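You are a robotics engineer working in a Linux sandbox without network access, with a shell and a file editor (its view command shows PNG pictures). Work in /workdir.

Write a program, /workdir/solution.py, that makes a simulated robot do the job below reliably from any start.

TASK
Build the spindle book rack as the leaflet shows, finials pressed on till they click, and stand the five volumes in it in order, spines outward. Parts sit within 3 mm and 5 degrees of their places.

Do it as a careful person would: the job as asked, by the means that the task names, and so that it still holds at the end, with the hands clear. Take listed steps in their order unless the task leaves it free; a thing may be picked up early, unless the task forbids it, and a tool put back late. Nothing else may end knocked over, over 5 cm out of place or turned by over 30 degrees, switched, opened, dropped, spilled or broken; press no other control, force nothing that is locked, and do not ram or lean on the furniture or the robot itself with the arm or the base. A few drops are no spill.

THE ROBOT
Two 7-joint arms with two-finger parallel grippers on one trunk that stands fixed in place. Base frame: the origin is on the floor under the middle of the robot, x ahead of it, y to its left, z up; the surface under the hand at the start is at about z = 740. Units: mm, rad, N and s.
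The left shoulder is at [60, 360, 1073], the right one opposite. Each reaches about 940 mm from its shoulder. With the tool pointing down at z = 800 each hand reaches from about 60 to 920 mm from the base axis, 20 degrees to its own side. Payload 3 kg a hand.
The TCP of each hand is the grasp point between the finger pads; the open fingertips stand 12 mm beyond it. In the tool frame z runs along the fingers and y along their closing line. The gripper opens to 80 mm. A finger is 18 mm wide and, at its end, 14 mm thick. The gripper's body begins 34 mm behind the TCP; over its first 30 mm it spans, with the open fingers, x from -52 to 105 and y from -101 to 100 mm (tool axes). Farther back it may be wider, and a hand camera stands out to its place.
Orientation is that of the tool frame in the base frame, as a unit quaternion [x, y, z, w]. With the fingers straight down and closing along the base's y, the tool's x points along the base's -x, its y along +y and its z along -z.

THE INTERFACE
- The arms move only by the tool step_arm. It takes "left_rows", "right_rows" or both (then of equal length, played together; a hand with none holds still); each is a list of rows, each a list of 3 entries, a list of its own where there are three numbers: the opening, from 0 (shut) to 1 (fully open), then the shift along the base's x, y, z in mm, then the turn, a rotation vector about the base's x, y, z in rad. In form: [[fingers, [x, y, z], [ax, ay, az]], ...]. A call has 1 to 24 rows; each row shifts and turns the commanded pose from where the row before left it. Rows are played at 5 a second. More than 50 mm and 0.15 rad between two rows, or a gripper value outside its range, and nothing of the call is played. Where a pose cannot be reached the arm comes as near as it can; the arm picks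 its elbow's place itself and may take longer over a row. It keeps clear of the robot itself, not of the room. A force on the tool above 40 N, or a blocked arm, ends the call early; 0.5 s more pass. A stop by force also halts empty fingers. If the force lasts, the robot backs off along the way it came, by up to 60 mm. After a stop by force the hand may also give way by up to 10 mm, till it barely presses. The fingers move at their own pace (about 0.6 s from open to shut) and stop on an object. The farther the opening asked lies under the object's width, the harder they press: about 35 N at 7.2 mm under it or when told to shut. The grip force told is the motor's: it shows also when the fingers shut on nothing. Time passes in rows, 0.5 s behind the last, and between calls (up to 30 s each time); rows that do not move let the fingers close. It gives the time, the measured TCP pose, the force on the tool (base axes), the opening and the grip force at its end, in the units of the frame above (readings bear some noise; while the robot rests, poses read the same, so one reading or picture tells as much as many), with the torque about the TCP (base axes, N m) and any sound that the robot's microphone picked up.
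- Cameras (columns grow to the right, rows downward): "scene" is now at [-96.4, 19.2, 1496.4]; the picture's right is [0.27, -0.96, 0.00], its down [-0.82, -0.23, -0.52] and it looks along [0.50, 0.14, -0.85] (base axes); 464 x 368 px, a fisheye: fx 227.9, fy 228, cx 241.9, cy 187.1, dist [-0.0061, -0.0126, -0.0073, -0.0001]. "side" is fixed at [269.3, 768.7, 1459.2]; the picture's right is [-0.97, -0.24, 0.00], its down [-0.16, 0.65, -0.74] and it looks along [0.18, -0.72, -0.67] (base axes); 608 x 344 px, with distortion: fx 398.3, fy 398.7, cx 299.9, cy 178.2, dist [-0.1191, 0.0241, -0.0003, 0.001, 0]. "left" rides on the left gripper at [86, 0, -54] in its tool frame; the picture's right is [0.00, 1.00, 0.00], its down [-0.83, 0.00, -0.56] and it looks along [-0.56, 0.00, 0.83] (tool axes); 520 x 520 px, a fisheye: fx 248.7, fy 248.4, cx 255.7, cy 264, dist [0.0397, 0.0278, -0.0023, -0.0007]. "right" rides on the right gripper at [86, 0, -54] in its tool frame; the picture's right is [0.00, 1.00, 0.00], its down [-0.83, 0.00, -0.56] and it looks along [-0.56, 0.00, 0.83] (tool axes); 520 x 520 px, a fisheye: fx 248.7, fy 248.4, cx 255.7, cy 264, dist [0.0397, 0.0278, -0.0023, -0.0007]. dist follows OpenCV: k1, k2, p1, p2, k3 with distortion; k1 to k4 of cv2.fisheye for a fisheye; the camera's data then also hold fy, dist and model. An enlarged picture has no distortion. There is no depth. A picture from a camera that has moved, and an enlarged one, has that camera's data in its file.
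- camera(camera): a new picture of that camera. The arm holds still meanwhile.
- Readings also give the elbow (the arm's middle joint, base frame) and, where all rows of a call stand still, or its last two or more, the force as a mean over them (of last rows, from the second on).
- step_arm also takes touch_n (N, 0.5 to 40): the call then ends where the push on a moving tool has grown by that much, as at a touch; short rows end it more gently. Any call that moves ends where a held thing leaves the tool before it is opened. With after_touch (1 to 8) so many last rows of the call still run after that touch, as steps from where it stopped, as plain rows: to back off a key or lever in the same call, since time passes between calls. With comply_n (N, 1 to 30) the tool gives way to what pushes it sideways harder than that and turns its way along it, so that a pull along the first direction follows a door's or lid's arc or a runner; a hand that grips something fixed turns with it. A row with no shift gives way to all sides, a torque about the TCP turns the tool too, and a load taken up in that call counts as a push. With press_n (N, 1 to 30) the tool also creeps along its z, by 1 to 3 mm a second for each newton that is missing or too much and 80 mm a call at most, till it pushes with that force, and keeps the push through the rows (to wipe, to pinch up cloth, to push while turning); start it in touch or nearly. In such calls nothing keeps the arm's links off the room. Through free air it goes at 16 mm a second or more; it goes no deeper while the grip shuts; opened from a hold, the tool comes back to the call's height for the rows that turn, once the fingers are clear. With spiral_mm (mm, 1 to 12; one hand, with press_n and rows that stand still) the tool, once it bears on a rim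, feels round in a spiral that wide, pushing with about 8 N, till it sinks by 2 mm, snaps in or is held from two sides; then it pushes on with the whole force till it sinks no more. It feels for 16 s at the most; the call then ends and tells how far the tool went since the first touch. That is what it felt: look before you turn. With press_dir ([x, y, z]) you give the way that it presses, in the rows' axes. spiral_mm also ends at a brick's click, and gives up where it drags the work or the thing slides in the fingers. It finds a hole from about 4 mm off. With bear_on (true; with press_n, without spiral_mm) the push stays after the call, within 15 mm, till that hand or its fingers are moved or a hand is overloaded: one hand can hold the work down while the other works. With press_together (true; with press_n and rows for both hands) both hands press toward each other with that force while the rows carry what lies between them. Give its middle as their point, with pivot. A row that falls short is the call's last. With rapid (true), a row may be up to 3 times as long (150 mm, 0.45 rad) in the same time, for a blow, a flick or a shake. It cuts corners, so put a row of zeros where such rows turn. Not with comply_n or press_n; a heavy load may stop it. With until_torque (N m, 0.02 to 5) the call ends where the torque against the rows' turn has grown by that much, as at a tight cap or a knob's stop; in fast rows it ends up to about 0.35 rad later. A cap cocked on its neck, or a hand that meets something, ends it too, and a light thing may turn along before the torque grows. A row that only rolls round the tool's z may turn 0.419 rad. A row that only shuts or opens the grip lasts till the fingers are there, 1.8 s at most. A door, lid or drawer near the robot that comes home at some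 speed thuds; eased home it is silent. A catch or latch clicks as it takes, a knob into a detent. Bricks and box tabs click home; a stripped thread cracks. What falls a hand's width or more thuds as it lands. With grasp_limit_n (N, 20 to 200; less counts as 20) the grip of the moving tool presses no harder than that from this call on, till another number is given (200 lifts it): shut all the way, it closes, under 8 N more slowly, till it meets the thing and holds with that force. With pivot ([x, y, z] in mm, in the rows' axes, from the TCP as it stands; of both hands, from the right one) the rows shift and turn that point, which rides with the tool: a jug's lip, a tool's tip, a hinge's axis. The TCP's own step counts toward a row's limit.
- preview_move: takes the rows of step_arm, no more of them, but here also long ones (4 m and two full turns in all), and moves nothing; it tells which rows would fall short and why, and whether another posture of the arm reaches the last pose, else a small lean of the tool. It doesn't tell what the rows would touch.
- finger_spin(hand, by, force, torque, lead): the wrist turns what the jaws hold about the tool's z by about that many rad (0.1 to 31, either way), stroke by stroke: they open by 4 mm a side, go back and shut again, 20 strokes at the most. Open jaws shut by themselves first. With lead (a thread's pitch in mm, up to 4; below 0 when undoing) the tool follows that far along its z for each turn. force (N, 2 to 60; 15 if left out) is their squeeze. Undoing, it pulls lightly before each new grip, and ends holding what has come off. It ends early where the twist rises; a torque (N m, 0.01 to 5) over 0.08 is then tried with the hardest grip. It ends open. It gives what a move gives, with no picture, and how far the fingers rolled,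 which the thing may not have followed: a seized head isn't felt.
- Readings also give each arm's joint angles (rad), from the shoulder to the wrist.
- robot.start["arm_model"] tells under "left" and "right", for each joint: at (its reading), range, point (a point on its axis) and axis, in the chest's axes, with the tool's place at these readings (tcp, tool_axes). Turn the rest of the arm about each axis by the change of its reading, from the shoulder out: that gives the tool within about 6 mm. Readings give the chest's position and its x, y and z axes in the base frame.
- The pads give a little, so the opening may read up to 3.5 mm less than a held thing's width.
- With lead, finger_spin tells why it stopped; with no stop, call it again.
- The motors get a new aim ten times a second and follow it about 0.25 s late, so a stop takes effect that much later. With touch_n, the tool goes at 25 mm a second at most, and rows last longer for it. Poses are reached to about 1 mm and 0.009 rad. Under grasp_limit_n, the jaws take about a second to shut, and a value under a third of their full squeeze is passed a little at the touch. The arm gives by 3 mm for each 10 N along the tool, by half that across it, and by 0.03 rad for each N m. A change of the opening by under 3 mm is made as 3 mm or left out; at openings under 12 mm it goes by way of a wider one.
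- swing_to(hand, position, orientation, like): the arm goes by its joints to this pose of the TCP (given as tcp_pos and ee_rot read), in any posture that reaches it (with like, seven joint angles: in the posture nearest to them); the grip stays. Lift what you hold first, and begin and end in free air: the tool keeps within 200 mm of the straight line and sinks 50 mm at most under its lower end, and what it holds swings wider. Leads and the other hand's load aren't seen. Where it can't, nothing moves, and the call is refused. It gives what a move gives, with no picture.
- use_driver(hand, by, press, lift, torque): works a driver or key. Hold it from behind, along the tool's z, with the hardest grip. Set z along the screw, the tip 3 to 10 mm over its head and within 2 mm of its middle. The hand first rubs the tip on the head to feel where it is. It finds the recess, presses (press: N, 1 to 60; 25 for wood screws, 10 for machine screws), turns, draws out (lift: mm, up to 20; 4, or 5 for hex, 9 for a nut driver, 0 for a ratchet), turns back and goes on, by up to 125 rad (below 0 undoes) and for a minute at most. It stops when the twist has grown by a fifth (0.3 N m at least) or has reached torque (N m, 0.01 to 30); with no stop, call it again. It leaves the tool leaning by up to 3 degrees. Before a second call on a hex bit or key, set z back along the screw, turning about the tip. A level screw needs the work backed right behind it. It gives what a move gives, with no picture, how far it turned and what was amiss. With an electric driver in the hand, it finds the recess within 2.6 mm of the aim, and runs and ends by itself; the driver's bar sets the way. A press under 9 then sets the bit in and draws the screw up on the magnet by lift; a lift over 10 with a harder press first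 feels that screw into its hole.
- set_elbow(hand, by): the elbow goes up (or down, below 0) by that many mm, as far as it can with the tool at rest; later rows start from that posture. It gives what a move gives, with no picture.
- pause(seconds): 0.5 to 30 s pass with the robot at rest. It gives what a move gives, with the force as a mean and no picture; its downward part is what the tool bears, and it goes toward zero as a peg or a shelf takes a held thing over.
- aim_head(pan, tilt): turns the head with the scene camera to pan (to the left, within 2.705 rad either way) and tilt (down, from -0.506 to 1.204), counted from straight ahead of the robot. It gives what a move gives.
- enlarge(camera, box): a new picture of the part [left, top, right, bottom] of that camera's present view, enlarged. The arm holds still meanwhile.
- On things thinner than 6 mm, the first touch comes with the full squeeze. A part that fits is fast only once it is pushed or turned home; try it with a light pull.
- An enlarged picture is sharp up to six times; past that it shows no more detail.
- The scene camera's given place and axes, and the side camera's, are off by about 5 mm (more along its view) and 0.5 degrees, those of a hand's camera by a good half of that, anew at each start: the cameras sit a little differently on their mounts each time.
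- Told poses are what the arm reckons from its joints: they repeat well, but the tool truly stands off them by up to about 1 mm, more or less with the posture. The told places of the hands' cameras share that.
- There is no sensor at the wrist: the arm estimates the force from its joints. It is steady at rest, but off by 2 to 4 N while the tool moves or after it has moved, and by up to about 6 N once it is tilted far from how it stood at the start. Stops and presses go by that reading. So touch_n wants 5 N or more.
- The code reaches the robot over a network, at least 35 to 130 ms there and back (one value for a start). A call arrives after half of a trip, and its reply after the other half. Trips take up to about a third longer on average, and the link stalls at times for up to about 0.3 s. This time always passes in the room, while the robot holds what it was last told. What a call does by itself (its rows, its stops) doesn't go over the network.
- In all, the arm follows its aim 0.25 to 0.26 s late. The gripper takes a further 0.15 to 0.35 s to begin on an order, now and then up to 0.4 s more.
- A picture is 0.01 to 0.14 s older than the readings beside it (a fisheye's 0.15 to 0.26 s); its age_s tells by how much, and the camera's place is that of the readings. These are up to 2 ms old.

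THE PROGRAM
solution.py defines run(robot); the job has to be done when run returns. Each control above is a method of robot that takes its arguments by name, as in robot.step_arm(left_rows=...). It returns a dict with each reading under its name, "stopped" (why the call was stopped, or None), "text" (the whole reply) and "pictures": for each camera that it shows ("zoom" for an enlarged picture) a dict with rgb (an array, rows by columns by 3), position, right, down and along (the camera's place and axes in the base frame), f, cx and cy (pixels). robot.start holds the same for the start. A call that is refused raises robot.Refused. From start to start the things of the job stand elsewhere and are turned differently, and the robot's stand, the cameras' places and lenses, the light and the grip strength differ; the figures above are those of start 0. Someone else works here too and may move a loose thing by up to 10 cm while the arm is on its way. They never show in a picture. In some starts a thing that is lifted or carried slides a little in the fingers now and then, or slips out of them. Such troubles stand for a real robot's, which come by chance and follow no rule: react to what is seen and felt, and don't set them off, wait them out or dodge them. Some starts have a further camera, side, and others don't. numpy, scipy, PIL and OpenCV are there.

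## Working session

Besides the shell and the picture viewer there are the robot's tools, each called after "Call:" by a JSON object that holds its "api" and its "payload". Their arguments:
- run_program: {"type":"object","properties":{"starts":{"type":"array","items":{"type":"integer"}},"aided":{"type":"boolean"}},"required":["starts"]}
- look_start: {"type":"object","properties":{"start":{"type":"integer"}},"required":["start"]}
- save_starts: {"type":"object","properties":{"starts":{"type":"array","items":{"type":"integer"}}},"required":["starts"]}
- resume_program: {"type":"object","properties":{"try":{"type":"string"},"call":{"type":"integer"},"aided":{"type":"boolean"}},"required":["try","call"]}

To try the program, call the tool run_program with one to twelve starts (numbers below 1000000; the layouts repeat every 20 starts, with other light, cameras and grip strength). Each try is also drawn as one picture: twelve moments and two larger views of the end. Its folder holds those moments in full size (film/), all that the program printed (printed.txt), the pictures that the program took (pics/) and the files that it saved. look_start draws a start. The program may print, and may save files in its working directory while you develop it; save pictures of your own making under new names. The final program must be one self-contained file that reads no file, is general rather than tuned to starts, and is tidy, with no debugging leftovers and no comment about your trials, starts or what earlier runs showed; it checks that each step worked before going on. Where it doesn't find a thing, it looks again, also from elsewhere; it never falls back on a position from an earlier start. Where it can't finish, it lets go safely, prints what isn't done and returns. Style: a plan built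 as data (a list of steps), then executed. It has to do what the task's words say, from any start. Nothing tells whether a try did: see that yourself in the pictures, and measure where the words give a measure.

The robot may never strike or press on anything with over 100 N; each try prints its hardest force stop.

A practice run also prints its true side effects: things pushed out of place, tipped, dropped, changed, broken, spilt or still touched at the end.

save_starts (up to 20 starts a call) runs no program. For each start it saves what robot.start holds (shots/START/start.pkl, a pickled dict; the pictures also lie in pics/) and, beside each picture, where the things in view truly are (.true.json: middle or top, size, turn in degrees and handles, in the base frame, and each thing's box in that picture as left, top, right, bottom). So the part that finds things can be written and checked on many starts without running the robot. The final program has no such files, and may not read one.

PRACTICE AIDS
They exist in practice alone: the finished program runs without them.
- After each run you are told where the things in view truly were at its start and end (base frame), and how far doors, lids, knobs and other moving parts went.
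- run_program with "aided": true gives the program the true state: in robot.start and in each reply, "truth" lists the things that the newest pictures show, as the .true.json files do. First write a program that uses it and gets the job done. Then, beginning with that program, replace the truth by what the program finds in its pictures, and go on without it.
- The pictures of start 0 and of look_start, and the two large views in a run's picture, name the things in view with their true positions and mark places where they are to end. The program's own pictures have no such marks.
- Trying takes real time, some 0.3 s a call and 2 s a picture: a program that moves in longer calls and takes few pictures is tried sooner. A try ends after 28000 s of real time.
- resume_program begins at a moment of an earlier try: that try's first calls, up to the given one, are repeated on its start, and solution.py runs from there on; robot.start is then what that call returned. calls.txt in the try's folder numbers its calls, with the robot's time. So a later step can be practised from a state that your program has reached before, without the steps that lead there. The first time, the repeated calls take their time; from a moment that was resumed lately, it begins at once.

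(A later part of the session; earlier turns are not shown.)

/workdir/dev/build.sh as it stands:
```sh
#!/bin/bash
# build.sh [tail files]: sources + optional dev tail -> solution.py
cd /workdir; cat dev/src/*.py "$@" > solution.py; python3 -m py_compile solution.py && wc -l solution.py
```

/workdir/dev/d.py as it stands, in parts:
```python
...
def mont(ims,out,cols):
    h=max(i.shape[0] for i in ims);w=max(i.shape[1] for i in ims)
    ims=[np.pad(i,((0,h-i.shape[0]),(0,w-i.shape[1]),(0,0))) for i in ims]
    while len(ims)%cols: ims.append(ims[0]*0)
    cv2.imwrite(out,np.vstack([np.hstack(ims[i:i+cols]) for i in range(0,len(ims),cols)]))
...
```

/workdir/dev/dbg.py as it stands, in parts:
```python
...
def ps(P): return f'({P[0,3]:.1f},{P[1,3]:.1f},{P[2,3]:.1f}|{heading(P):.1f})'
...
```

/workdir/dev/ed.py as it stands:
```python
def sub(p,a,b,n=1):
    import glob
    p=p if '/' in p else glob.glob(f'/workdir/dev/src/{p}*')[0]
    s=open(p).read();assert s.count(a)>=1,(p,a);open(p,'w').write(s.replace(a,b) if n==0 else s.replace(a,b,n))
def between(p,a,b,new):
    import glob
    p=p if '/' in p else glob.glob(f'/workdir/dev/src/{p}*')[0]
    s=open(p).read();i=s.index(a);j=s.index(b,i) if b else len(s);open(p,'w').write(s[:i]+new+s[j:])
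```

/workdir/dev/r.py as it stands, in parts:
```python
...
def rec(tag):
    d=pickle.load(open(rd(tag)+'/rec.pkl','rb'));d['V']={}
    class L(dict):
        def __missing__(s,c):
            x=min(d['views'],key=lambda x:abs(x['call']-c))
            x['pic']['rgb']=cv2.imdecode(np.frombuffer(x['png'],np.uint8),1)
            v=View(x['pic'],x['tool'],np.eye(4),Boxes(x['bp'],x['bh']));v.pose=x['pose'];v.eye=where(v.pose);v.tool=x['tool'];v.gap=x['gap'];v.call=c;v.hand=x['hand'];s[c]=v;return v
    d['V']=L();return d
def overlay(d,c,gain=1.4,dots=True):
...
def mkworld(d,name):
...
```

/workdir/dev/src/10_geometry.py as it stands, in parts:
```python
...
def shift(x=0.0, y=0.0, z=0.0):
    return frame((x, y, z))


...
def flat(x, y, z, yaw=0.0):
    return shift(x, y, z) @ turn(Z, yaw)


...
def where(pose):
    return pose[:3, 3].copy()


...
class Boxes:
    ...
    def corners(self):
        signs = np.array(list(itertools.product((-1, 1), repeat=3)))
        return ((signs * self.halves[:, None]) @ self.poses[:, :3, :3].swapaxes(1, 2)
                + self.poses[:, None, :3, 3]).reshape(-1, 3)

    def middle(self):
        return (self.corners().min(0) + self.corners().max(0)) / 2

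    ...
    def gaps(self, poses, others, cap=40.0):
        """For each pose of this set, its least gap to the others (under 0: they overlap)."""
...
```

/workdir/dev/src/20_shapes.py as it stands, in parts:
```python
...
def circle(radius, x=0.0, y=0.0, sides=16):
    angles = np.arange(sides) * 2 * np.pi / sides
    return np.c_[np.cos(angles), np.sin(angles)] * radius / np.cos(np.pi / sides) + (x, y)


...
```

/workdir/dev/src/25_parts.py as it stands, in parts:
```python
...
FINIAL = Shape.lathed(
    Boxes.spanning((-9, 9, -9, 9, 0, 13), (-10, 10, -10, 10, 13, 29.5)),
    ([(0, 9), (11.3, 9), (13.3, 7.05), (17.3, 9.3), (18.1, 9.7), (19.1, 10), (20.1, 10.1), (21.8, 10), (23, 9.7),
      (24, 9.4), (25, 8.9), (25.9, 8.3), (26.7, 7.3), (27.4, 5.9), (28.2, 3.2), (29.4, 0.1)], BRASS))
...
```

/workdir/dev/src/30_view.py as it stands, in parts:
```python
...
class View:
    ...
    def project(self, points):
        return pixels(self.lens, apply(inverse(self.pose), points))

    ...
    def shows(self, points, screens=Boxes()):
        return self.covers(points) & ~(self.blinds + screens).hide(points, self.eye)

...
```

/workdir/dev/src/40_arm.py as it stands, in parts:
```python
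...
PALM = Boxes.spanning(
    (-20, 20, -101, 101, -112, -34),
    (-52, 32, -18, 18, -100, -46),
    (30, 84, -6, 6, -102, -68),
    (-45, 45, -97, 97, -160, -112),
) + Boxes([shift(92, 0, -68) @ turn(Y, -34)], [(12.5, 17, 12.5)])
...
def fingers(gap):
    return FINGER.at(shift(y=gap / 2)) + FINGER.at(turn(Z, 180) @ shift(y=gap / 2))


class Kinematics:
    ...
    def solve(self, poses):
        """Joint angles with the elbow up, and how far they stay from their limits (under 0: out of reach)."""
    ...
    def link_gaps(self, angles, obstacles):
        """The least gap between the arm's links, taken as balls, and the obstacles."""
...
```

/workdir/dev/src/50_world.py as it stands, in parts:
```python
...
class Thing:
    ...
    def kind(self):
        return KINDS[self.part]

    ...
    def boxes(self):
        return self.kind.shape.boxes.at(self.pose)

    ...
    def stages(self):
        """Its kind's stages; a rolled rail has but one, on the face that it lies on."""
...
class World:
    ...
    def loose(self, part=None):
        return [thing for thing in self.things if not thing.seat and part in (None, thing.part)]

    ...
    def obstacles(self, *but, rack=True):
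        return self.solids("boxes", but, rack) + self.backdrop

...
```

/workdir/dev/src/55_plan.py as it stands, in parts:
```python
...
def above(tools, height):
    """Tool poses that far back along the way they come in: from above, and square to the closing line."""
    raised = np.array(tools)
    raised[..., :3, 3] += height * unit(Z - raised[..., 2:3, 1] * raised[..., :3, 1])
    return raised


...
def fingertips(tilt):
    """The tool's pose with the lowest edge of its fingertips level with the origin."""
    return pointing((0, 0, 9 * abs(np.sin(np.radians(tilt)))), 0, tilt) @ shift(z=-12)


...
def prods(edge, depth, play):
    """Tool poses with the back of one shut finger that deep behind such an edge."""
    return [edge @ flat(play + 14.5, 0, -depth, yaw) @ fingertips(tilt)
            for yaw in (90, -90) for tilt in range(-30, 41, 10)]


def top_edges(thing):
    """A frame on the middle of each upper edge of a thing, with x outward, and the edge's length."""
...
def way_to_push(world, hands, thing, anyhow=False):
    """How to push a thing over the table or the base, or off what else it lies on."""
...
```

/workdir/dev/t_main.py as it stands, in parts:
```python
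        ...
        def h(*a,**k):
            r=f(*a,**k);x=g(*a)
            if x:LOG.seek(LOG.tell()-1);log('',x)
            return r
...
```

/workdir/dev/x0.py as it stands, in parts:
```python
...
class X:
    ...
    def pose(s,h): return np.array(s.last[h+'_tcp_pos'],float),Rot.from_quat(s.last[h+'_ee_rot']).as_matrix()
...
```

View /workdir/runs/088_start456/film.png

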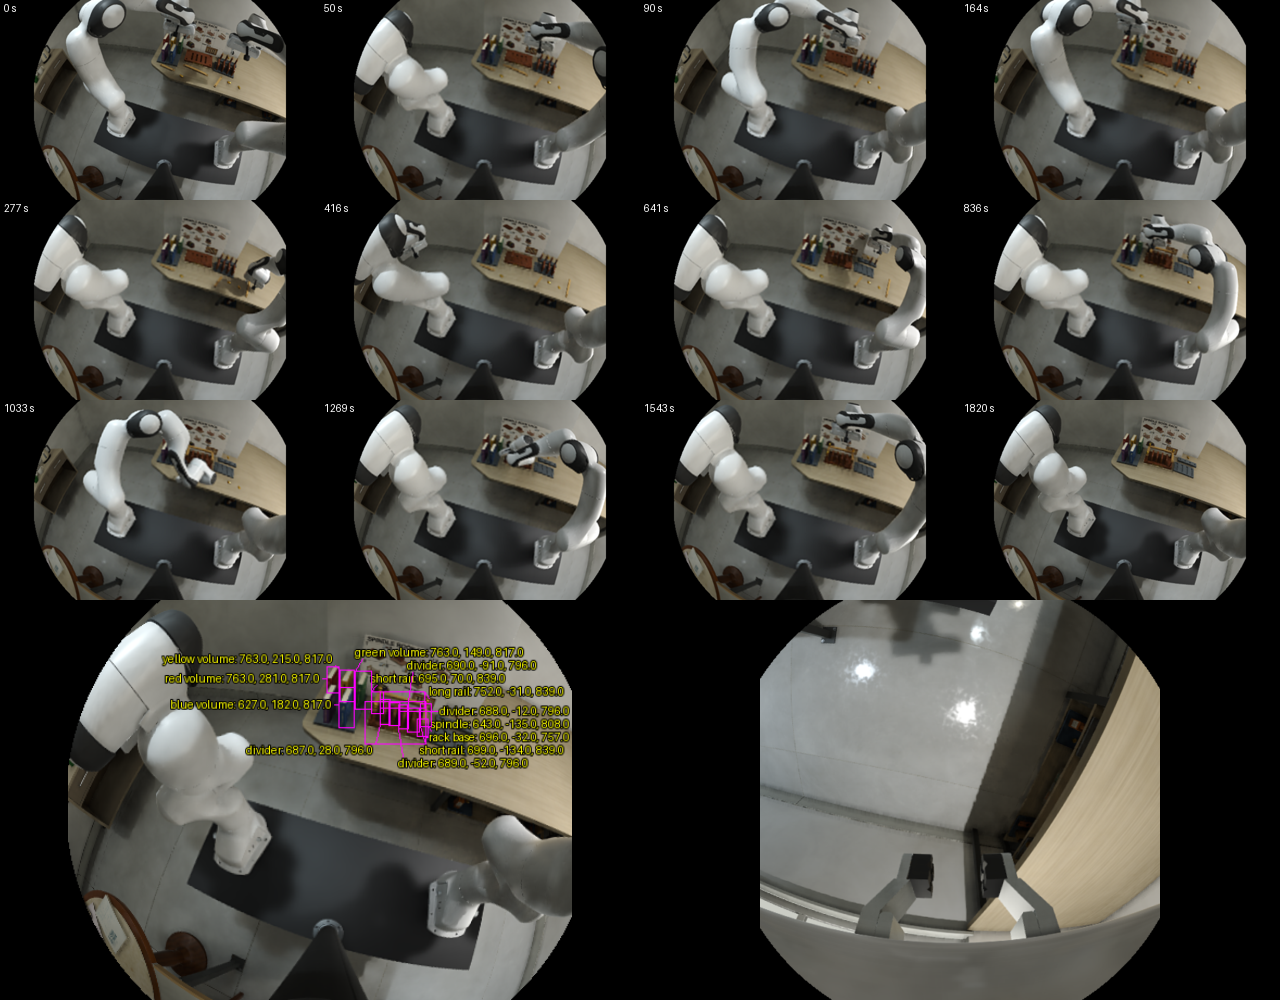

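```bash
cd /workdir && cat dev/src/52_survey.py | sed -n 1,400p | grep -n "def find_missing" -A 45; head -30 runs/088_start456/log.txt | cut -c1-170; dev/py - <<'EOF'
from r import *
d=rec('088_start456');W,H=mkworld(d,1)
for t in W.loose('finial'):print(ps(t.pose) if 'ps' in globals() else where(t.pose))
ims=[]
for x in d['views'][:22]:
    v=d['V'][x['call']]
    if not v.enlarged and v.shows(np.array([[875.,-318,749]]),W.holders.boxes).all():
        print(x['call'],x['hand'],where(v.pose).round())
        if x['hand']=='right':
            im=overlay(d,x['call'],dots=False)
            for t in W.loose('finial'):
                p=v.project(t.boxes.middle()[None])[0];cv2.circle(im,tuple(p.round().astype(int).tolist()),12,(0,0,255),1)
            ims.append(im)
mont(ims[-6:],'/workdir/tmp/o.png',3)
EOF
```

```text
186:def find_missing(world, views):
187-    """Looks for the parts that are not accounted for, in the holders and on the table."""
188-    for part, kind in KINDS.items():
189-        for place in world.places.get(part.split()[-1], ()):
190-            if world.missing(part) and all(distance(thing.pose, place) > 10 for thing in world.things):
191-                found = match_resting(kind.shape, place, views, world.screens())
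192-                if found.support > SEEN:
193-                    world.add(part, found.pose)
194-        if world.missing(part):
195-            find_loose(world, views, part)
196-
197-
198-def table_tint(world, views):
199-    """The table's own redness and yellowness, as it shows before the rack."""
200-    points = where(world.rack) + [(x, y, 0) for x in range(-220, -90, 12) for y in range(-300, 100, 12)]
201-    return np.nanmedian(tint(views, points, world.screens()), 0)
202-
203-
204-def find_spots(world, views, table):
205-    """A grid of places where the table top goes on for a good way all round."""
206-    grid = np.moveaxis(np.mgrid[200:950:15, -700:400:15], 0, -1).astype(float)
207-    points = np.c_[grid.reshape(-1, 2), np.full(grid[..., 0].size, TABLE)]
208-    wooden = tint(views, points, world.screens())[:, 1] > table[1] - 0.07
209-    top = (wooden | (world.obstacles().distances(points).min(1) < 20)).reshape(grid.shape[:2]).astype(np.uint8)
210-    top = cv2.erode(cv2.morphologyEx(top, cv2.MORPH_CLOSE, np.ones((3, 3))), np.ones((7, 7)), borderValue=0)
211-    world.spots = grid[::2, ::2][top[::2, ::2] > 0]
212-    world.brink = np.percentile(grid[top > 0][:, 0], 1) - 52
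213-
214-
#0 survey
   #4 lift_elbow left (159.7,720.2,1020.2|-105.0) q [-0.6, -0.6, -0.6] -> [-1.0, -0.5, -0.3] plan [-1.3, -0.5, -0.0] 1.5
 nd_rack @8 s0.91 d[0.3, -1.3, 1.8] r[0.0, 0.0, -0.2]
   #24 lift_elbow right (620.0,-32.5,980.0|-100.1) q [0.0, 0.4, 0.5] -> [0.3, 0.4, 0.3] plan [0.5, 0.4, -0.0] 0.2
 _camera @13 s0.91 d[-0.4, 3.1, 0.4] r[0.0, 0.0, -0.2]
CAL right s0.89 d[-3.8, -0.6, 2.1] r[-0.2, 0.0, 0.0] [-0.2, -0.1, 0.2]s0.90 [-0.1, 0.1, -0.3]s0.88 [0.3, -0.0, -0.2]s0.92 T[-0.4, 0.6, 0.8] y-0 t0
   #61 lift_elbow right (159.9,-719.9,1020.5|105.2) q [-0.7, -0.6, -0.6] -> [-1.2, -0.5, -0.1] plan [-1.3, -0.5, -0.0] 0.6
   #70 lift_elbow left (619.6,-32.0,979.9|179.7) q [0.2, 0.6, 0.6] -> [0.3, 0.5, 0.4] plan [0.6, 0.5, -0.0] 0.1
   #78 lift_elbow left (620.0,-32.2,979.8|100.0) q [0.1, 0.6, 0.6] -> [0.2, 0.5, 0.4] plan [0.6, 0.5, -0.0] 0.1
 _camera @66 s0.94 d[0.5, -1.5, 0.2] r[0.0, 0.0, -0.0]
CAL left s0.91 d[2.7, 1.0, -2.9] r[-0.2, -0.2, -0.2] [-0.0, -0.0, 0.5]s0.94 [-0.0, 0.0, 0.5]s0.88 [0.1, -0.0, -0.2]s0.92 T[0.1, 0.1, 0.8] y-0 t0
   #86 lift_elbow left (620.9,-31.5,979.2|20.4) q [0.1, 0.6, 0.7] -> [0.1, 0.6, 0.6] plan [0.6, 0.5, -0.0] 1.1
   #89 swing_back left (620.3,-30.7,979.5|20.4) q [0.1, 0.6, 0.6] -> [0.6, 0.5, 0.0] plan [0.6, 0.5, -0.0] 0.4
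   #103 lift_elbow left (705.4,228.6,1000.4|179.9) q [0.7, 0.5, -0.6] -> [0.4, 0.4, -0.3] plan [0.2, 0.4, 0.0] 0.4
 ackdrop @40 s0.93 d[19.4, -0.4, 0.0] r[0.0, 0.0, 0.5]
#107 make_room
   #128 lift_elbow left (159.9,719.3,1019.9|-104.6) q [-0.5, -0.7, -0.8] -> [-0.8, -0.5, -0.4] plan [-1.3, -0.5, -0.0] 0.7
   #133 lift_elbow right (474.1,-225.1,1010.3|179.8) q [-0.3, -0.3, 0.6] -> [0.1, -0.3, 0.2] plan [0.3, -0.3, -0.0] 0.2
 #145 roomy_pose
  -> (695.9,-31.6,740.0|-88.6)  (15s)
 #145 detour long rail(586.1,-26.5,740.0|79.4) back rail
  -> (Way[right c1.7 [586.0, -26.0, 754.0] yaw79 lean[0.0, 0.0] rel0.0],Way[right c1.4 [590.0, -520.0, 754.0] yaw-15 lean[0.0, 0.0] rel0.0])  
 #145 relocate long rail(586.1,-26.5,740.0|79.4) Way[right c1.7 [586.0, -26.0, 754.0] yaw79 lean[0.0, 0.0] rel0.0] Way[right c1.4 [590.0, -520.0, 754.0] yaw-15 lean[0.0, 
  #145 grasp long rail(586.1,-26.5,740.0|79.4) Way[right c1.7 [586.0, -26.0, 754.0] yaw79 lean[0.0, 0.0] rel0.0]
   resting @151 s0.82 d[0.0, -0.5, 0.2] r[0.0, 0.0, -0.0]
   d_along @156 s0.74 d[0.0, 0.2, 0.5] r[0.0, 0.0, 0.0]
   -> None gap17.2 
  #157 set_down Way[right c1.4 [590.0, -520.0, 754.0] yaw-15 lean[0.0, 0.0] rel0.0]
   load @163 s0.75 d[0.0, -0.1, -0.4] r[0.0, 0.0, -0.0] T[-0.1, 0.6, 0.8] y-0 t1
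   resting @168 s0.74 d[0.1, -2.2, 1.3] r[0.0, 0.0, -0.2]
(488.7,80.0,749.0|-121.6)
(563.6,-311.0,749.0|-100.5)
(558.7,-413.0,749.0|-146.5)
(868.2,-324.0,749.0|39.9)
36 right [ 615.  -52. 1052.]
44 right [ 625. -282. 1052.]
48 right [ 614. -472. 1052.]
52 right [ 434. -452. 1052.]
56 right [ 395. -183. 1052.]
94 left [ 606.  -12. 1057.]
98 left [ 497.   58. 1056.]
102 left [ 616.  228. 1057.]
```

View /workdir/tmp/o.png

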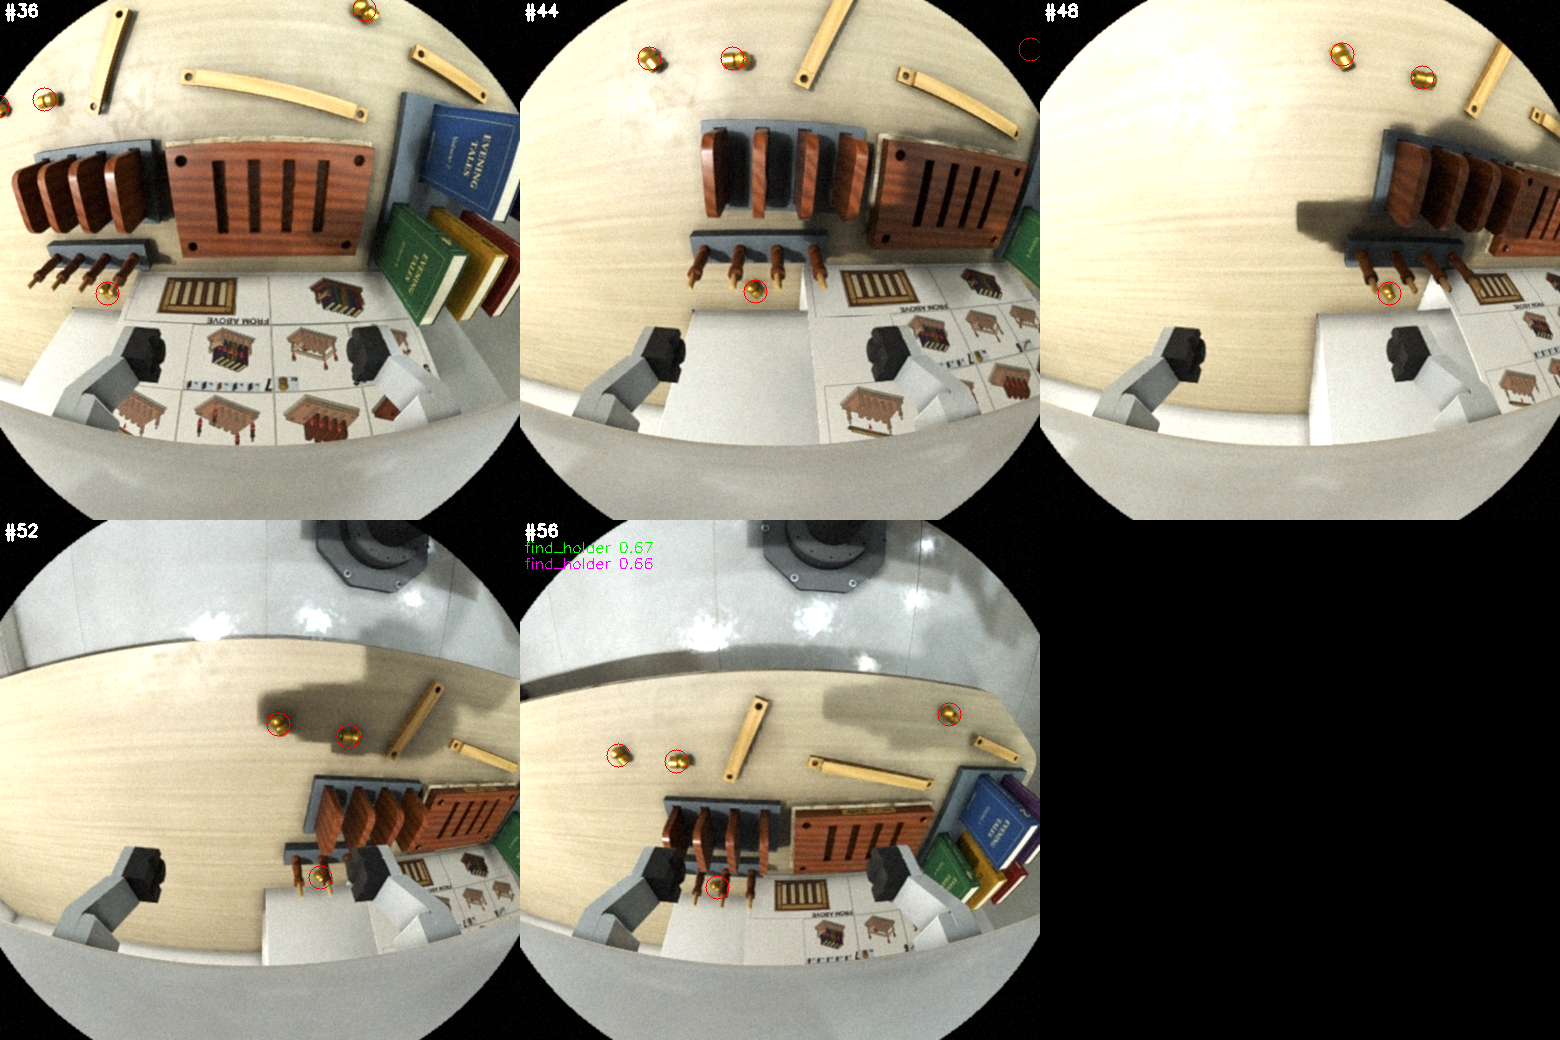

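```bash
cd /workdir && cat dev/src/55_plan.py
```

```text
# ---------------------------------------------------------------- planning

LEAVE_PLAY = 6.0  # how much wider than a part the jaws stand to leave it
LOOK_RISE = 40.0
HOOK_PLAY = 3.0
ROLL_HOLD = 5.0  # how far a fingertip reaches over a rail's edge to roll it
INLAND = 115.0  # how far from the table's edge a part has to fall, so as not to roll off
CLEAR_HEIGHTS = (TABLE + 155, TABLE + 200)  # over the rack, and over the books in it


@dataclass
class Way:
    """One way to take a part or to leave it, with the tool's pose for that."""
    cost: float
    hand: Hand = None
    grip: Grip = None
    tool: np.ndarray = None
    target: np.ndarray = None
    release: float = 0.0


NO_WAY = Way(np.inf)


def cheapest(ways):
    return min(ways, key=lambda way: way.cost, default=NO_WAY)


def above(tools, height):
    """Tool poses that far back along the way they come in: from above, and square to the closing line."""
    raised = np.array(tools)
    raised[..., :3, 3] += height * unit(Z - raised[..., 2:3, 1] * raised[..., :3, 1])
    return raised


def rate(hand, tools, opening, obstacles):
    """How awkward each of these tool poses is when it is reached from above; infinite if it cannot be."""
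    shape, tools = tools.shape[:-2], tools.reshape(-1, 4, 4)
    body, obstacles = PALM + fingers(opening), obstacles + hand.other_arm
    roll = np.abs(tools[:, 2, 1])
    costs = np.where((body.lowest(tools) > TABLE - 1) & (roll < 0.55), 0.0, np.inf)
    for pose, cost in hand.setbacks:
        turned = np.degrees(length(tools[:, :3, :3] - pose[:3, :3]).max(1))
        apart = np.maximum(turned, length(tools[:, :2, 3] - pose[:2, 3]))
        costs += np.where(apart < 10, cost, np.where(apart < 35, min(cost, 6) / 2, 0))
    for lift in (0, 15, 30, 45, 65, 90):
        open_ = np.isfinite(costs)
        gaps = body.gaps(above(tools[open_], lift), obstacles, 12.0)
        costs[open_] = np.maximum(costs[open_], np.where(gaps > hand.clearance, (12 - gaps) ** 2 / 20, np.inf))
    for lift in (0, 140):
        open_ = np.isfinite(costs)
        if open_.any():
            angles, spare = hand.kinematics.solve(shift(z=lift) @ tools[open_])
            gaps = hand.kinematics.link_gaps(angles, obstacles)
            strain = (20 * np.maximum(0.55 - spare, 0) ** 2 + 0.1 * (angles[:, 4] ** 2 + angles[:, 6] ** 2)
                      + np.maximum(35 - gaps, 0) / 20)
            costs[open_] += np.where((spare > 0.1) & (gaps > 8), strain, np.inf)
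    return (costs + 10 * roll + length(tools[:, :2, 3] - hand.kinematics.shoulder[:2]) / 400).reshape(shape)


def rate_grips(hand, grips, places, obstacles, play=None):
    """The tool's pose for each grip on a part at each of the places, and how awkward it is."""
    tools = np.array([places @ grip.pose for grip in grips])
    openings = np.array([min(grip.width + (play or grip.play), 80) for grip in grips])
    costs = np.zeros(tools.shape[:-2])
    for opening in set(openings):
        costs[openings == opening] = rate(hand, tools[openings == opening], opening, obstacles)
    return tools, costs


def ways_to_take(world, hand, thing, poses=None, grips=None):
    """For each grip, the best way to take the thing where it is; or, for each of other poses, those ways."""
    kind, grips = thing.kind, grips or thing.kind.grips
    places = np.array([thing.pose] if poses is None else poses)
    turns = np.eye(4)[None] if kind.shape.turned and places[0, 2, 2] < 0.7 else kind.turns()
    tools, costs = rate_grips(hand, grips, places[:, None] @ turns, world.obstacles(thing))
    ways = [[Way(cost.min() + grip.cost, hand, grip, tool[cost.argmin()], place @ turns[cost.argmin()])
             for grip, cost, tool in zip(grips, costs[:, k], tools[:, k])] for k, place in enumerate(places)]
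    return ways[0] if poses is None else ways


def ways_to_seat(world, hand, seat, thing=None, grips=None):
    """For each grip, the best way to let a part down into its seat."""
    kind, grips = KINDS[seat.part], grips or KINDS[seat.part].grips
    targets = world.rack @ seat.pose @ kind.turns()
    lifts = np.array([shift(z=release) for release in kind.releases])
    yielding = map(world.seated, VOLUME_SEATS if seat in VOLUME_SEATS else ())
    tools, costs = rate_grips(hand, grips, lifts[:, None] @ targets, world.obstacles(thing, *yielding), LEAVE_PLAY)
    costs += 0.15 * np.array(kind.releases)[:, None]
    best = [np.unravel_index(cost.argmin(), cost.shape) for cost in costs]
    return [Way(cost[i, j], hand, grip, tool[i, j], targets[j], kind.releases[i])
            for grip, cost, tool, (i, j) in zip(grips, costs, tools, best)]


def fingertips(tilt):
    """The tool's pose with the lowest edge of its fingertips level with the origin."""
    return pointing((0, 0, 9 * abs(np.sin(np.radians(tilt)))), 0, tilt) @ shift(z=-12)


def way_to_touch(hands, tools, opening, touched, obstacles, motions=()):
    """The best of these tool poses at which only the fingers touch some boxes; they are then to make these motions."""
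    tools = np.array(tools)
    leans = np.degrees(np.arccos(np.clip(-tools[:, 2, 2], -1, 1)))
    awkward = np.where(PALM.gaps(tools, touched) > 3, leans / 5, np.inf)
    paths, ways = np.array([tools, *(motion @ tools for motion in motions)]), []
    for hand in hands:
        costs = rate(hand, paths, opening, obstacles).max(0) + awkward
        ways.append(Way(costs.min(), hand, Grip(np.eye(4), opening), tools[costs.argmin()]))
    return cheapest(ways)


def way_to_press(world, hands, thing):
    """The best way to set the shut fingers on the top of a thing; on a short rail, toward its lap."""
    top = [*apply(thing.pose, 28 * X * (thing.kind.shape is SHORT_RAIL))[:2], thing.boxes.corners()[:, 2].max()]
    tools = [flat(*top, yaw) @ fingertips(tilt) for yaw in range(0, 360, 15) for tilt in (0, -10, -20, -30)]
    return way_to_touch(hands, tools, 0, thing.boxes, world.obstacles(thing))


def hooks(edge, depth, play):
    """Tool poses with the fingers that deep behind an edge, whose x points away from the thing, leaning over it."""
    return [edge @ flat(play + depth * np.tan(lean) + 9 * np.cos(lean), 0, -depth, yaw)
            @ fingertips(sign * np.degrees(lean))
            for yaw, sign in ((0, -1), (180, 1)) for lean in np.radians(range(0, 51, 5))]


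def prods(edge, depth, play):
    """Tool poses with the back of one shut finger that deep behind such an edge."""
    return [edge @ flat(play + 14.5, 0, -depth, yaw) @ fingertips(tilt)
            for yaw in (90, -90) for tilt in range(-30, 41, 10)]


def top_edges(thing):
    """A frame on the middle of each upper edge of a thing, with x outward, and the edge's length."""
    axis = min(thing.pose[:3, :3].T, key=lambda axis: abs(axis[2]))
    for yaw in range(0, 360, 45 if thing.kind.shape is FINIAL else 90):
        facing = turn(Z, np.degrees(np.arctan2(axis[1], axis[0])) + yaw)
        boxes = thing.kind.shape.boxes.at(inverse(facing) @ thing.pose)
        x, y, z = boxes.corners().T
        plumb = (x.max(), boxes.middle()[1], z.max()) - np.outer(np.arange(0, np.ptp(z), 0.5), Z)
        yield facing @ shift(*plumb[np.argmax(boxes.distances(plumb - 4 * X).min(1) < 0.3)]), np.ptp(y)


def take_costs(world, hands, thing, poses):
    """How awkward it is to take the thing at each of these poses, by any grip."""
    grips = [grip for _, grips in thing.stages() for grip in grips]
    return np.min([[cheapest(ways).cost for ways in ways_to_take(world, hand, thing, poses, grips)]
                   for hand in hands], 0)


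def can_take(world, hands, thing):
    return take_costs(world, hands, thing, [thing.pose])[0] < np.inf


def way_to_tip(world, hands, thing):
    """How to drag the top of a divider aside, so that it leans in its holder (the target) and can then be taken."""
    if thing.part != "divider" or thing.pose[2, 2] < 0.99 or not world.lodged(thing) or world.over_rack(thing):
        return NO_WAY
    way, goals = way_to_press(world, hands, thing), [thing.pose @ turn(Y, lean) for lean in (-16, 16)]
    costs = take_costs(world, hands, thing, goals)
    way.cost, way.target = way.cost + costs.min(), goals[costs.argmin()]
    return way


def push_goal(world, hands, thing, goals, fall, anyhow):
    """Which of the poses along its path to push a thing to, and how poor a choice that is. It is best one where the
    thing can be taken; anyhow, one from which it can be pushed to such a place, or else just one nearby."""
    boxes = thing.kind.shape.boxes
    borne = world.bears(boxes, goals)
    landed = borne & (boxes.gaps(goals @ fall, world.obstacles(thing)) > -1)
    if landed.sum() > 1:
        good = take_costs(world, hands, thing, goals[landed] @ fall) < 12
        for goal in goals[landed][1:][good[:-1] & good[1:]]:
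            return goal, 0
    for goal in goals[landed][::-4][::-1] if anyhow else ():
        if way_to_push(world.without([thing]), hands, Thing(thing.part, goal @ fall)).cost < np.inf:
            return goal, 10
    return (goals[:4][-1], 30) if anyhow and borne[:4].all() else (None, np.inf)


def way_to_push(world, hands, thing, anyhow=False):
    """How to push a thing over the table or the base, or off what else it lies on."""
    boxes, obstacles = thing.kind.shape.boxes, world.obstacles(thing)
    tight = min(4.0, boxes.gaps(thing.pose, obstacles)[0] - 2)
    fall = np.eye(4) if world.over_rack(thing) else inverse(thing.pose) @ laid(thing.kind.shape, thing.pose)
    ways = []
    for edge, span in top_edges(thing):
        paths = np.array([[shift(*-far * (edge @ turn(Z, skew))[:3, 0]) @ thing.pose for far in range(10, 230, 10)]
                          for skew in (0, -6, 6)])
        goals = max((path[np.minimum.accumulate(boxes.gaps(path, obstacles)) > tight] for path in paths), key=len)
        goal, cost = push_goal(world, hands, thing, goals, fall, anyhow) if len(goals) > 1 else (None, np.inf)
        for depth, play, squeeze in ((10, 3, 0), (6, 1.5, 0), (3, 0, 0), (3, 0, 2.5)) if goal is not None else ():
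            motions = [shift(*share * (where(goal) - where(thing.pose))) for share in (0.25, 0.5, 0.75, 1)]
            for touches, opening in ((hooks, float(np.clip(span - 40, 0, 80))), (prods, 0)):
                tools = touches(edge, depth, play)
                way = way_to_touch(hands, tools, opening, thing.boxes, obstacles.grown(-squeeze), motions)
                way.cost += cost + distance(goal, thing.pose) / 20 + 30 / depth + 4 * squeeze
                way.target = goal
                ways.append(way)
    return cheapest(ways)


def way_to_roll(world, hands, thing):
    """How to set a fingertip on an upper edge of a rolled rail (the target), to drag it over toward its foot."""
    obstacles, ways = world.obstacles(thing), []
    for edge, span in top_edges(thing) if thing in world.lying() else ():
        drag = shift(*20 * edge[:3, 0])
        if span > 50 and edge[:3, 0] @ thing.pose[:3, 2] < 0.5 and thing.boxes.gaps(drag, obstacles)[0] > 0:
            tools = [edge @ flat(-ROLL_HOLD - 25, 0, 0, yaw) @ fingertips(tilt)
                     for yaw in (90, -90) for tilt in (0, -10, -20, -30)]
            ways.append(way_to_touch(hands, tools, 50, thing.boxes, obstacles, [shift(z=-10) @ drag]))
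            ways[-1].target = edge
    return cheapest(ways)


def far_side(rack):
    """The rack's frame, turned such that its y points away from the robot."""
    return rack if rack[0, 1] > 0 else rack @ turn(Z, 180)


def way_to_draw(world, hands, goal):
    """The best way to set the open fingers behind the base, to draw it to goal."""
    motion = goal @ inverse(world.rack)
    for depth, play in ((13, HOOK_PLAY), (10, 2), (7, 1.5), (4, 1)):
        tools = hooks(far_side(world.rack) @ flat(0, 72.6, 34, 90), depth, play)
        way = way_to_touch(hands, tools, 80, BASE.boxes.at(world.rack), world.obstacles(BASE), [motion])
        if way.cost < np.inf:
            break
    return way


def direct_way(world, hands, thing, seat):
    """The best way to take the thing such that the same grip also seats it."""
    ways = []
    for hand in hands:
        takes = [way for way in ways_to_take(world, hand, thing) if way.cost < np.inf]
        if takes:
            for take, leave in zip(takes, ways_to_seat(world, hand, seat, thing, [way.grip for way in takes])):
                take.cost += leave.cost
                ways.append(take)
    return cheapest(ways)


def shortlist(ways_of, hands):
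    """Each hand's two best ways."""
    return [way for hand in hands for way in sorted(ways_of(hand), key=lambda way: way.cost)[:2] if way.cost < np.inf]


def way_to_shift(world, later, hands, thing, rest, grips, sequels):
    """How to take the thing by one of the grips, and where to leave it in that rest, such that in the later world it
    can be taken as one of the sequels needs."""
    kind = thing.kind
    takes = shortlist(lambda hand: ways_to_take(world, hand, thing, grips=grips), hands)
    if not takes:
        return NO_WAY, NO_WAY
    yaws = np.arange(0, kind.period if rest is UPRIGHT else 360, 15 if kind.shape is LONG_RAIL else 30)
    handy = max(later.rack[0, 3] - 220, world.brink + INLAND), later.rack[1, 3]
    spots = world.spots[np.argsort(length(world.spots - handy))]
    poses = np.array([flat(*spot, TABLE, yaw) @ rest for spot in spots for yaw in yaws])
    poses = poses[world.bears(kind.shape.boxes, poses)]
    gaps = kind.shape.boxes.gaps(poses, world.obstacles(thing) + later.obstacles(thing))
    poses = np.concatenate([poses[gaps > 38], poses[(gaps > 12) & (gaps <= 38)]])
    for first in range(0, len(poses), 120):
        some = poses[first:first + 120]
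        onward = np.min([[ways[0].cost + way.cost for ways in ways_to_take(later, way.hand, thing, some, [way.grip])]
                         for way in sequels], 0) + np.maximum(world.brink + INLAND - some[:, 0, 3], 0) / 15
        pairs = [(take.cost + leave.cost + cost, take, leave) for take in takes
                 for (leave,), cost in zip(ways_to_take(world, take.hand, thing, some, [take.grip]), onward)]
        cost, take, leave = min(pairs, key=lambda pair: pair[0])
        if cost < np.inf:
            return take, leave
    return NO_WAY, NO_WAY


def detour(world, later, hands, thing, seat):
    """How to take the thing now and where to leave it, so that in the later world it can be taken and seated;
    or else how to get it a stage nearer to that."""
    sequels = shortlist(lambda hand: ways_to_seat(later, hand, seat, thing), hands)
    for rest, grips in thing.kind.stages if sequels else ():
        take, leave = way_to_shift(world, later, hands, thing, rest, grips, sequels)
        if take.cost < np.inf:
            return take, leave
        sequels = [Way(grip.cost, hand, grip) for hand in hands for grip in grips]
    return NO_WAY, NO_WAY


def way_to_lay(world, hands, thing):
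    """How to take a rolled rail, and where to leave it on the same face, with room to both sides of it."""
    (rest, grips), = thing.stages()
    sequels = [Way(0.0, hand, Grip(grips[0].pose, 70)) for hand in hands]
    return way_to_shift(world, world, hands, thing, rest, grips, sequels)


def blockers(world, hands, thing):
    """The parts that have to come out of the rack again for a thing in it to be taken, or else to be pushed clear;
    the last fitted comes first."""
    def frees(out, push):
        opened = world.without(out)
        return way_to_push(opened, hands, thing).cost < np.inf if push else can_take(opened, hands, thing)

    seats = DIVIDER_SEATS if any(map(world.seated, FINIAL_SEATS)) else SEATS
    out = [world.seated(seat) for seat in seats if world.seated(seat)]
    for push in (False, True):
        if "volume" in thing.part or frees([], push):
            break
        if frees(out, push):
            for part in list(out):
                under = [other for other in out[:out.index(part)] if other.part not in ("divider", part.part)]
                if not under and frees([other for other in out if other is not part], push):
                    out.remove(part)
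            return out[::-1]
    return []


def rack_path(start, goal):
    """Poses of the rack as it slides from start to goal."""
    count = int(distance(start, goal) / 5 + angle(start, goal)) + 1
    return np.array([flat(*(where(start) + share * (where(goal) - where(start))),
                          heading(start) + share * wrap(heading(goal) - heading(start)))
                     for share in np.arange(1, count + 1) / count])


def first_seat(world, thing):
    return next(seat for seat in SEATS if seat.part == thing.part and not world.seated(seat))


def roomy_pose(world, hands):
    """A pose of the rack, near the present one, at which the hands have room at every empty seat and loose part."""
    fixed = world.holders.boxes + world.backdrop
    tight = min(5.0, BASE.boxes.gaps(world.rack, fixed)[0] - 1)
    empty = sorted((seat for seat in SEATS if not world.seated(seat)), key=lambda seat: seat.part != "long rail")
    due = min(empty, key=SEATS.index)

    def gettable(thing, pose):
        now, then = (world.before(seat, pose, thing) for seat in (due, first_seat(world, thing)))
        return (can_take(now, hands, thing) or can_take(then, hands, thing)
                or way_to_push(now, hands, thing).cost < np.inf)

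    def roomy(seat, pose, limit):
        limit += 4 * (seat.part != "long rail")
        return any(cheapest(ways_to_seat(world.before(seat, pose), hand, seat)).cost < limit for hand in hands)

    far = far_side(world.rack)
    moves = {(ahead * drift, -ahead, 0, np.clip(-wrap(heading(far), 90), -1, 1) * ahead * twist)
             for ahead in range(0, 190, 10) for drift in (0, -0.2, 0.2) for twist in (0, 0.1)}
    moves = sorted(moves, key=lambda move: np.abs(move) @ (4, 1, 0, 4))
    poses = [far @ flat(*move) @ inverse(far) @ world.rack for move in moves]
    poses = [pose for pose in poses if BASE.boxes.gaps(rack_path(world.rack, pose), fixed).min() >= tight]
    trapped = [thing for thing in world.lying() if not gettable(thing, world.rack) and gettable(thing, shift(z=-1000))]
    for freed, limit in itertools.product((trapped, []), (6.0, np.inf)):
        for pose in poses:
            if all(gettable(thing, pose) for thing in freed) and all(roomy(seat, pose, limit) for seat in empty):
                return pose
    raise Cramped("there is no room for the hands at the rack")


def routes(world, hand, goal):
    """Ways from where the hand is to goal, as legs of poses: up, across and down. The first ones keep a load well over
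    the table, later ones turn well short of the leaflet, and the last slant away from the other arm on their way up."""
    between, body = hand.kinematics.between, hand.body()
    obstacles = world.obstacles(hand.load) + hand.other_arm
    front = np.inf if world.leaflet is None else world.leaflet[0, 3]

    def raised(pose, height, inland):
        return shift(max(0.0, world.brink + inland - pose[0, 3]), 0, max(0.0, height - body.lowest(pose))) @ pose

    def drawn_back(pose, back):
        return shift(min(0.0, front - back - pose[0, 3])) @ pose

    def free(legs, margins):
        poses = np.array([pose for leg in legs for pose in leg])
        if any((body.gaps(np.array(leg), obstacles) < margin).any() for leg, margin in zip(legs, margins)):
            return False
        angles, spare = hand.kinematics.solve(poses)
        return spare[np.argmax(spare > 0.02):].min() > 0.02 and hand.kinematics.link_gaps(angles, obstacles).min() > 0

    start = hand.pose
    tight = min(10.0, body.gaps(np.array([start, goal]), obstacles).min() - 1)
    legs = [between(start, goal, 15)]
    if distance(start, goal) < 70 and angle(start, goal) < 25 and free(legs, [tight]):
        yield legs
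    inlands = (INLAND, 0.7 * INLAND, -np.inf) if hand.load else (-np.inf,)
    for away, margin, inland, back, height in itertools.product((0, 50), (20, 6), inlands, (-1000, 130, 200, 270),
                                                                CLEAR_HEIGHTS):
        over = [raised(pose, height, inland) for pose in (shift(away, away * hand.side) @ start, goal)]
        stops = [over[0], drawn_back(over[0], back), drawn_back(over[1], back), over[1]]
        across = [raised(pose, height, inland) for a, b in zip(stops, stops[1:])
                  for pose in between(a, b, 14 if hand.load else 35)]
        legs = [between(start, over[0], 25), across, between(over[1], goal, 20)]
        ends = min(tight, 6 if inland > 0 else 0)
        if free(legs, [ends, min(margin, body.gaps(np.array(over), obstacles).min() - 1), ends]):
            yield legs
```

```bash
cd /workdir && dev/build.sh && cat > tmp/f456.py <<'EOF'
from t1 import *
d=rec('088_start456');W,H=mkworld(d,'front right finial')
t=W.loose('finial')[0];h=H[0]
print(W.leaflet[:3,3],W.backdrop.corners().reshape(-1,8,3).min(1).round(),W.backdrop.corners().reshape(-1,8,3).max(1).round())
print(W.holders.boxes.corners().reshape(-1,8,3).min(1).round(),W.holders.boxes.corners().reshape(-1,8,3).max(1).round())
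ob=W.obstacles(t)
for g in t.kind.stages[0][1]:
    T=t.pose@g.pose
    body=PALM+fingers(g.width+g.play)
    a,sp=h.kinematics.solve(np.array([T,shift(z=140)@T]))
    gp=[min(b.gaps(above(np.array([T]),l),o,30.)[0] for l in (0,15,30,45,65,90)) for b in (PALM,fingers(g.width+g.play)) for o in (W.backdrop,W.holders.boxes)]
    if min(gp)>-25: print(T[:3,2].round(2),T[:3,0].round(2),g.width,np.round(gp,0),sp.round(2),h.kinematics.link_gaps(a,ob).round())
EOF
dev/py tmp/f456.py; grep -n "^PALM" -A 14 dev/src/40_arm.py
```

```text
2531 solution.py
[834.77 -30.96 740.38] [[ 833. -244.  721.]
 [ 921. -460.  740.]] [[ 994.  183. 1047.]
 [1533. 1473. 2240.]]
[[ 627. -370.  740.]
 [ 775. -399.  740.]
 [ 568.  127.  740.]] [[ 748. -175.  754.]
 [ 820. -209.  758.]
 [ 822.  303.  755.]]
[ 0.57  0.1  -0.82] [-0.81 -0.14 -0.57] 20 [-24. -13.  26.  30.] [0.53 0.79] [59. 88.]
[ 0.4   0.13 -0.91] [-0.86 -0.27 -0.42] 20 [-21.   5.  25.  30.] [0.49 0.64] [56. 69.]
[ 0.55  0.17 -0.82] [-0.78 -0.24 -0.57] 20 [-14. -14.  24.  30.] [0.53 0.77] [57. 95.]
[ 0.23  0.11 -0.97] [-0.88 -0.41 -0.26] 20 [-17.  22.  24.  30.] [0.24 0.41] [39. 39.]
[ 0.38  0.18 -0.91] [-0.82 -0.38 -0.42] 20 [-10.   5.  23.  30.] [0.47 0.63] [63. 66.]
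[ 0.52  0.24 -0.82] [-0.74 -0.34 -0.57] 20 [ -3. -14.  22.  30.] [0.54 0.75] [61. 92.]
[ 0.22  0.14 -0.97] [-0.82 -0.52 -0.26] 20 [-16.  22.  22.  30.] [0.22 0.38] [37. 37.]
[ 0.36  0.23 -0.91] [-0.77 -0.49 -0.42] 20 [-9.  5. 21. 30.] [0.44 0.6 ] [62. 62.]
[ 0.48  0.31 -0.82] [-0.69 -0.44 -0.57] 20 [ -3. -14.  20.  26.] [0.53 0.71] [66. 86.]
[ 0.32  0.2  -0.93] [0.78 0.5  0.37] 20 [-24.  22.  22.  30.] [-1. -1.] [55. 55.]
[ 0.2   0.17 -0.97] [-0.74 -0.62 -0.26] 20 [-24.  22.  19.  30.] [0.18 0.35] [34. 34.]
[ 0.32  0.27 -0.91] [-0.7  -0.58 -0.42] 20 [-19.   5.  20.  27.] [0.4  0.56] [57. 57.]
[ 0.44  0.37 -0.82] [-0.63 -0.53 -0.57] 20 [-13. -14.  19.  23.] [0.49 0.67] [72. 78.]
[ 0.29  0.24 -0.93] [0.71 0.59 0.37] 20 [-20.  22.  20.  27.] [-1. -1.] [50. 50.]
[ 0.39  0.42 -0.82] [-0.55 -0.6  -0.57] 20 [-24. -14.  17.  22.] [0.42 0.6 ] [68. 68.]
[ 0.33  0.1  -0.94] [-0.9  -0.28 -0.34] 20 [-23.  17.  27.  30.] [0.41 0.56] [47. 56.]
[ 0.31  0.14 -0.94] [-0.85 -0.4  -0.34] 20 [-12.  17.  25.  30.] [0.4  0.54] [53. 54.]
[ 0.29  0.18 -0.94] [-0.79 -0.5  -0.34] 20 [-11.  17.  24.  30.] [0.37 0.51] [51. 51.]
[ 0.26  0.22 -0.94] [-0.72 -0.6  -0.34] 20 [-20.  17.  22.  30.] [0.33 0.48] [46. 46.]
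3:PALM = Boxes.spanning(
4-    (-20, 20, -101, 101, -112, -34),
5-    (-52, 32, -18, 18, -100, -46),
6-    (30, 84, -6, 6, -102, -68),
7-    (-45, 45, -97, 97, -160, -112),
8-) + Boxes([shift(92, 0, -68) @ turn(Y, -34)], [(12.5, 17, 12.5)])
9-
10-FINGER = (Boxes.spanning((-9, 9, 0, 14.5, -7, 12), (-10.5, 10.5, 12, 27.5, -34, -23))
11-          + Boxes([shift(0, 16.4, -18.4) @ turn(X, 38)], [(10, 5.5, 10.2)]))
12-
13-PARKED_ARM = Boxes.spanning((-80, 80, -80, 80, 700, 1000), (-115, 115, -140, 140, 980, 1170),
14-                            (-115, 480, -104, 104, 1000, 1550))  # with the room that the robot keeps round its shoulder
15-
16-
17-def fingers(gap):
```

```bash
cd /workdir && dev/py - <<'EOF'
from ed import *
between('55','def prods(edge, depth, play):','def top_edges(thing):','''def prods(edge, depth, play):
    """Tool poses with the back of one shut finger that deep behind such an edge."""
    return [edge @ flat(play + 14.5, 0, -depth, yaw) @ fingertips(tilt)
            for yaw in (90, -90) for tilt in range(-30, 41, 10)]


def sweeps(edge, depth, play):
    """The same with the pad of one finger, the jaws standing wide open round the thing."""
    return prods(edge, depth, play - 14.5 - 40)


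''')
sub('55','''    ways = []
    for edge, span in top_edges(thing):
        paths''','''    small, ways = thing.kind.shape is FINIAL, []
    for edge, span in top_edges(thing):
        paths''')
sub('55','''            for touches, opening in ((hooks, float(np.clip(span - 40, 0, 80))), (prods, 0)):''','''            for touches, opening in [(hooks, float(np.clip(span - 40, 0, 80))), (prods, 0)] + [(sweeps, 80)] * small:''')
EOF
dev/build.sh && cat > tmp/f456.py <<'EOF'
from t1 import *
import time
d=rec('088_start456');W,H=mkworld(d,'front right finial')
t=W.loose('finial')[0];h=H[0]
for c in (2,.5,-1):
    for h in H:h.clearance=c
    t0=time.time();w=way_to_push(W,H,t);print(c,w.cost,time.time()-t0)
    if w.cost<np.inf:print(w.hand.name,w.tool.round(2),w.grip.width,ps(w.target))
EOF
dev/py tmp/f456.py
```

```text
2536 solution.py
2 inf 5.703245401382446
0.5 34.785672673474046 5.959431886672974
right [[  -0.66   -0.64    0.38  855.65]
 [  -0.56    0.77    0.32 -295.38]
 [  -0.5     0.     -0.87  771.92]
 [   0.      0.      0.      1.  ]] 80 (848.9,-301.0,749.0|39.9)
-1 27.590621159295907 6.340514183044434
right [[  -0.66   -0.64    0.38  855.65]
 [  -0.56    0.77    0.32 -295.38]
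 [  -0.5     0.     -0.87  771.92]
 [   0.      0.      0.      1.  ]] 80 (848.9,-301.0,749.0|39.9)
```

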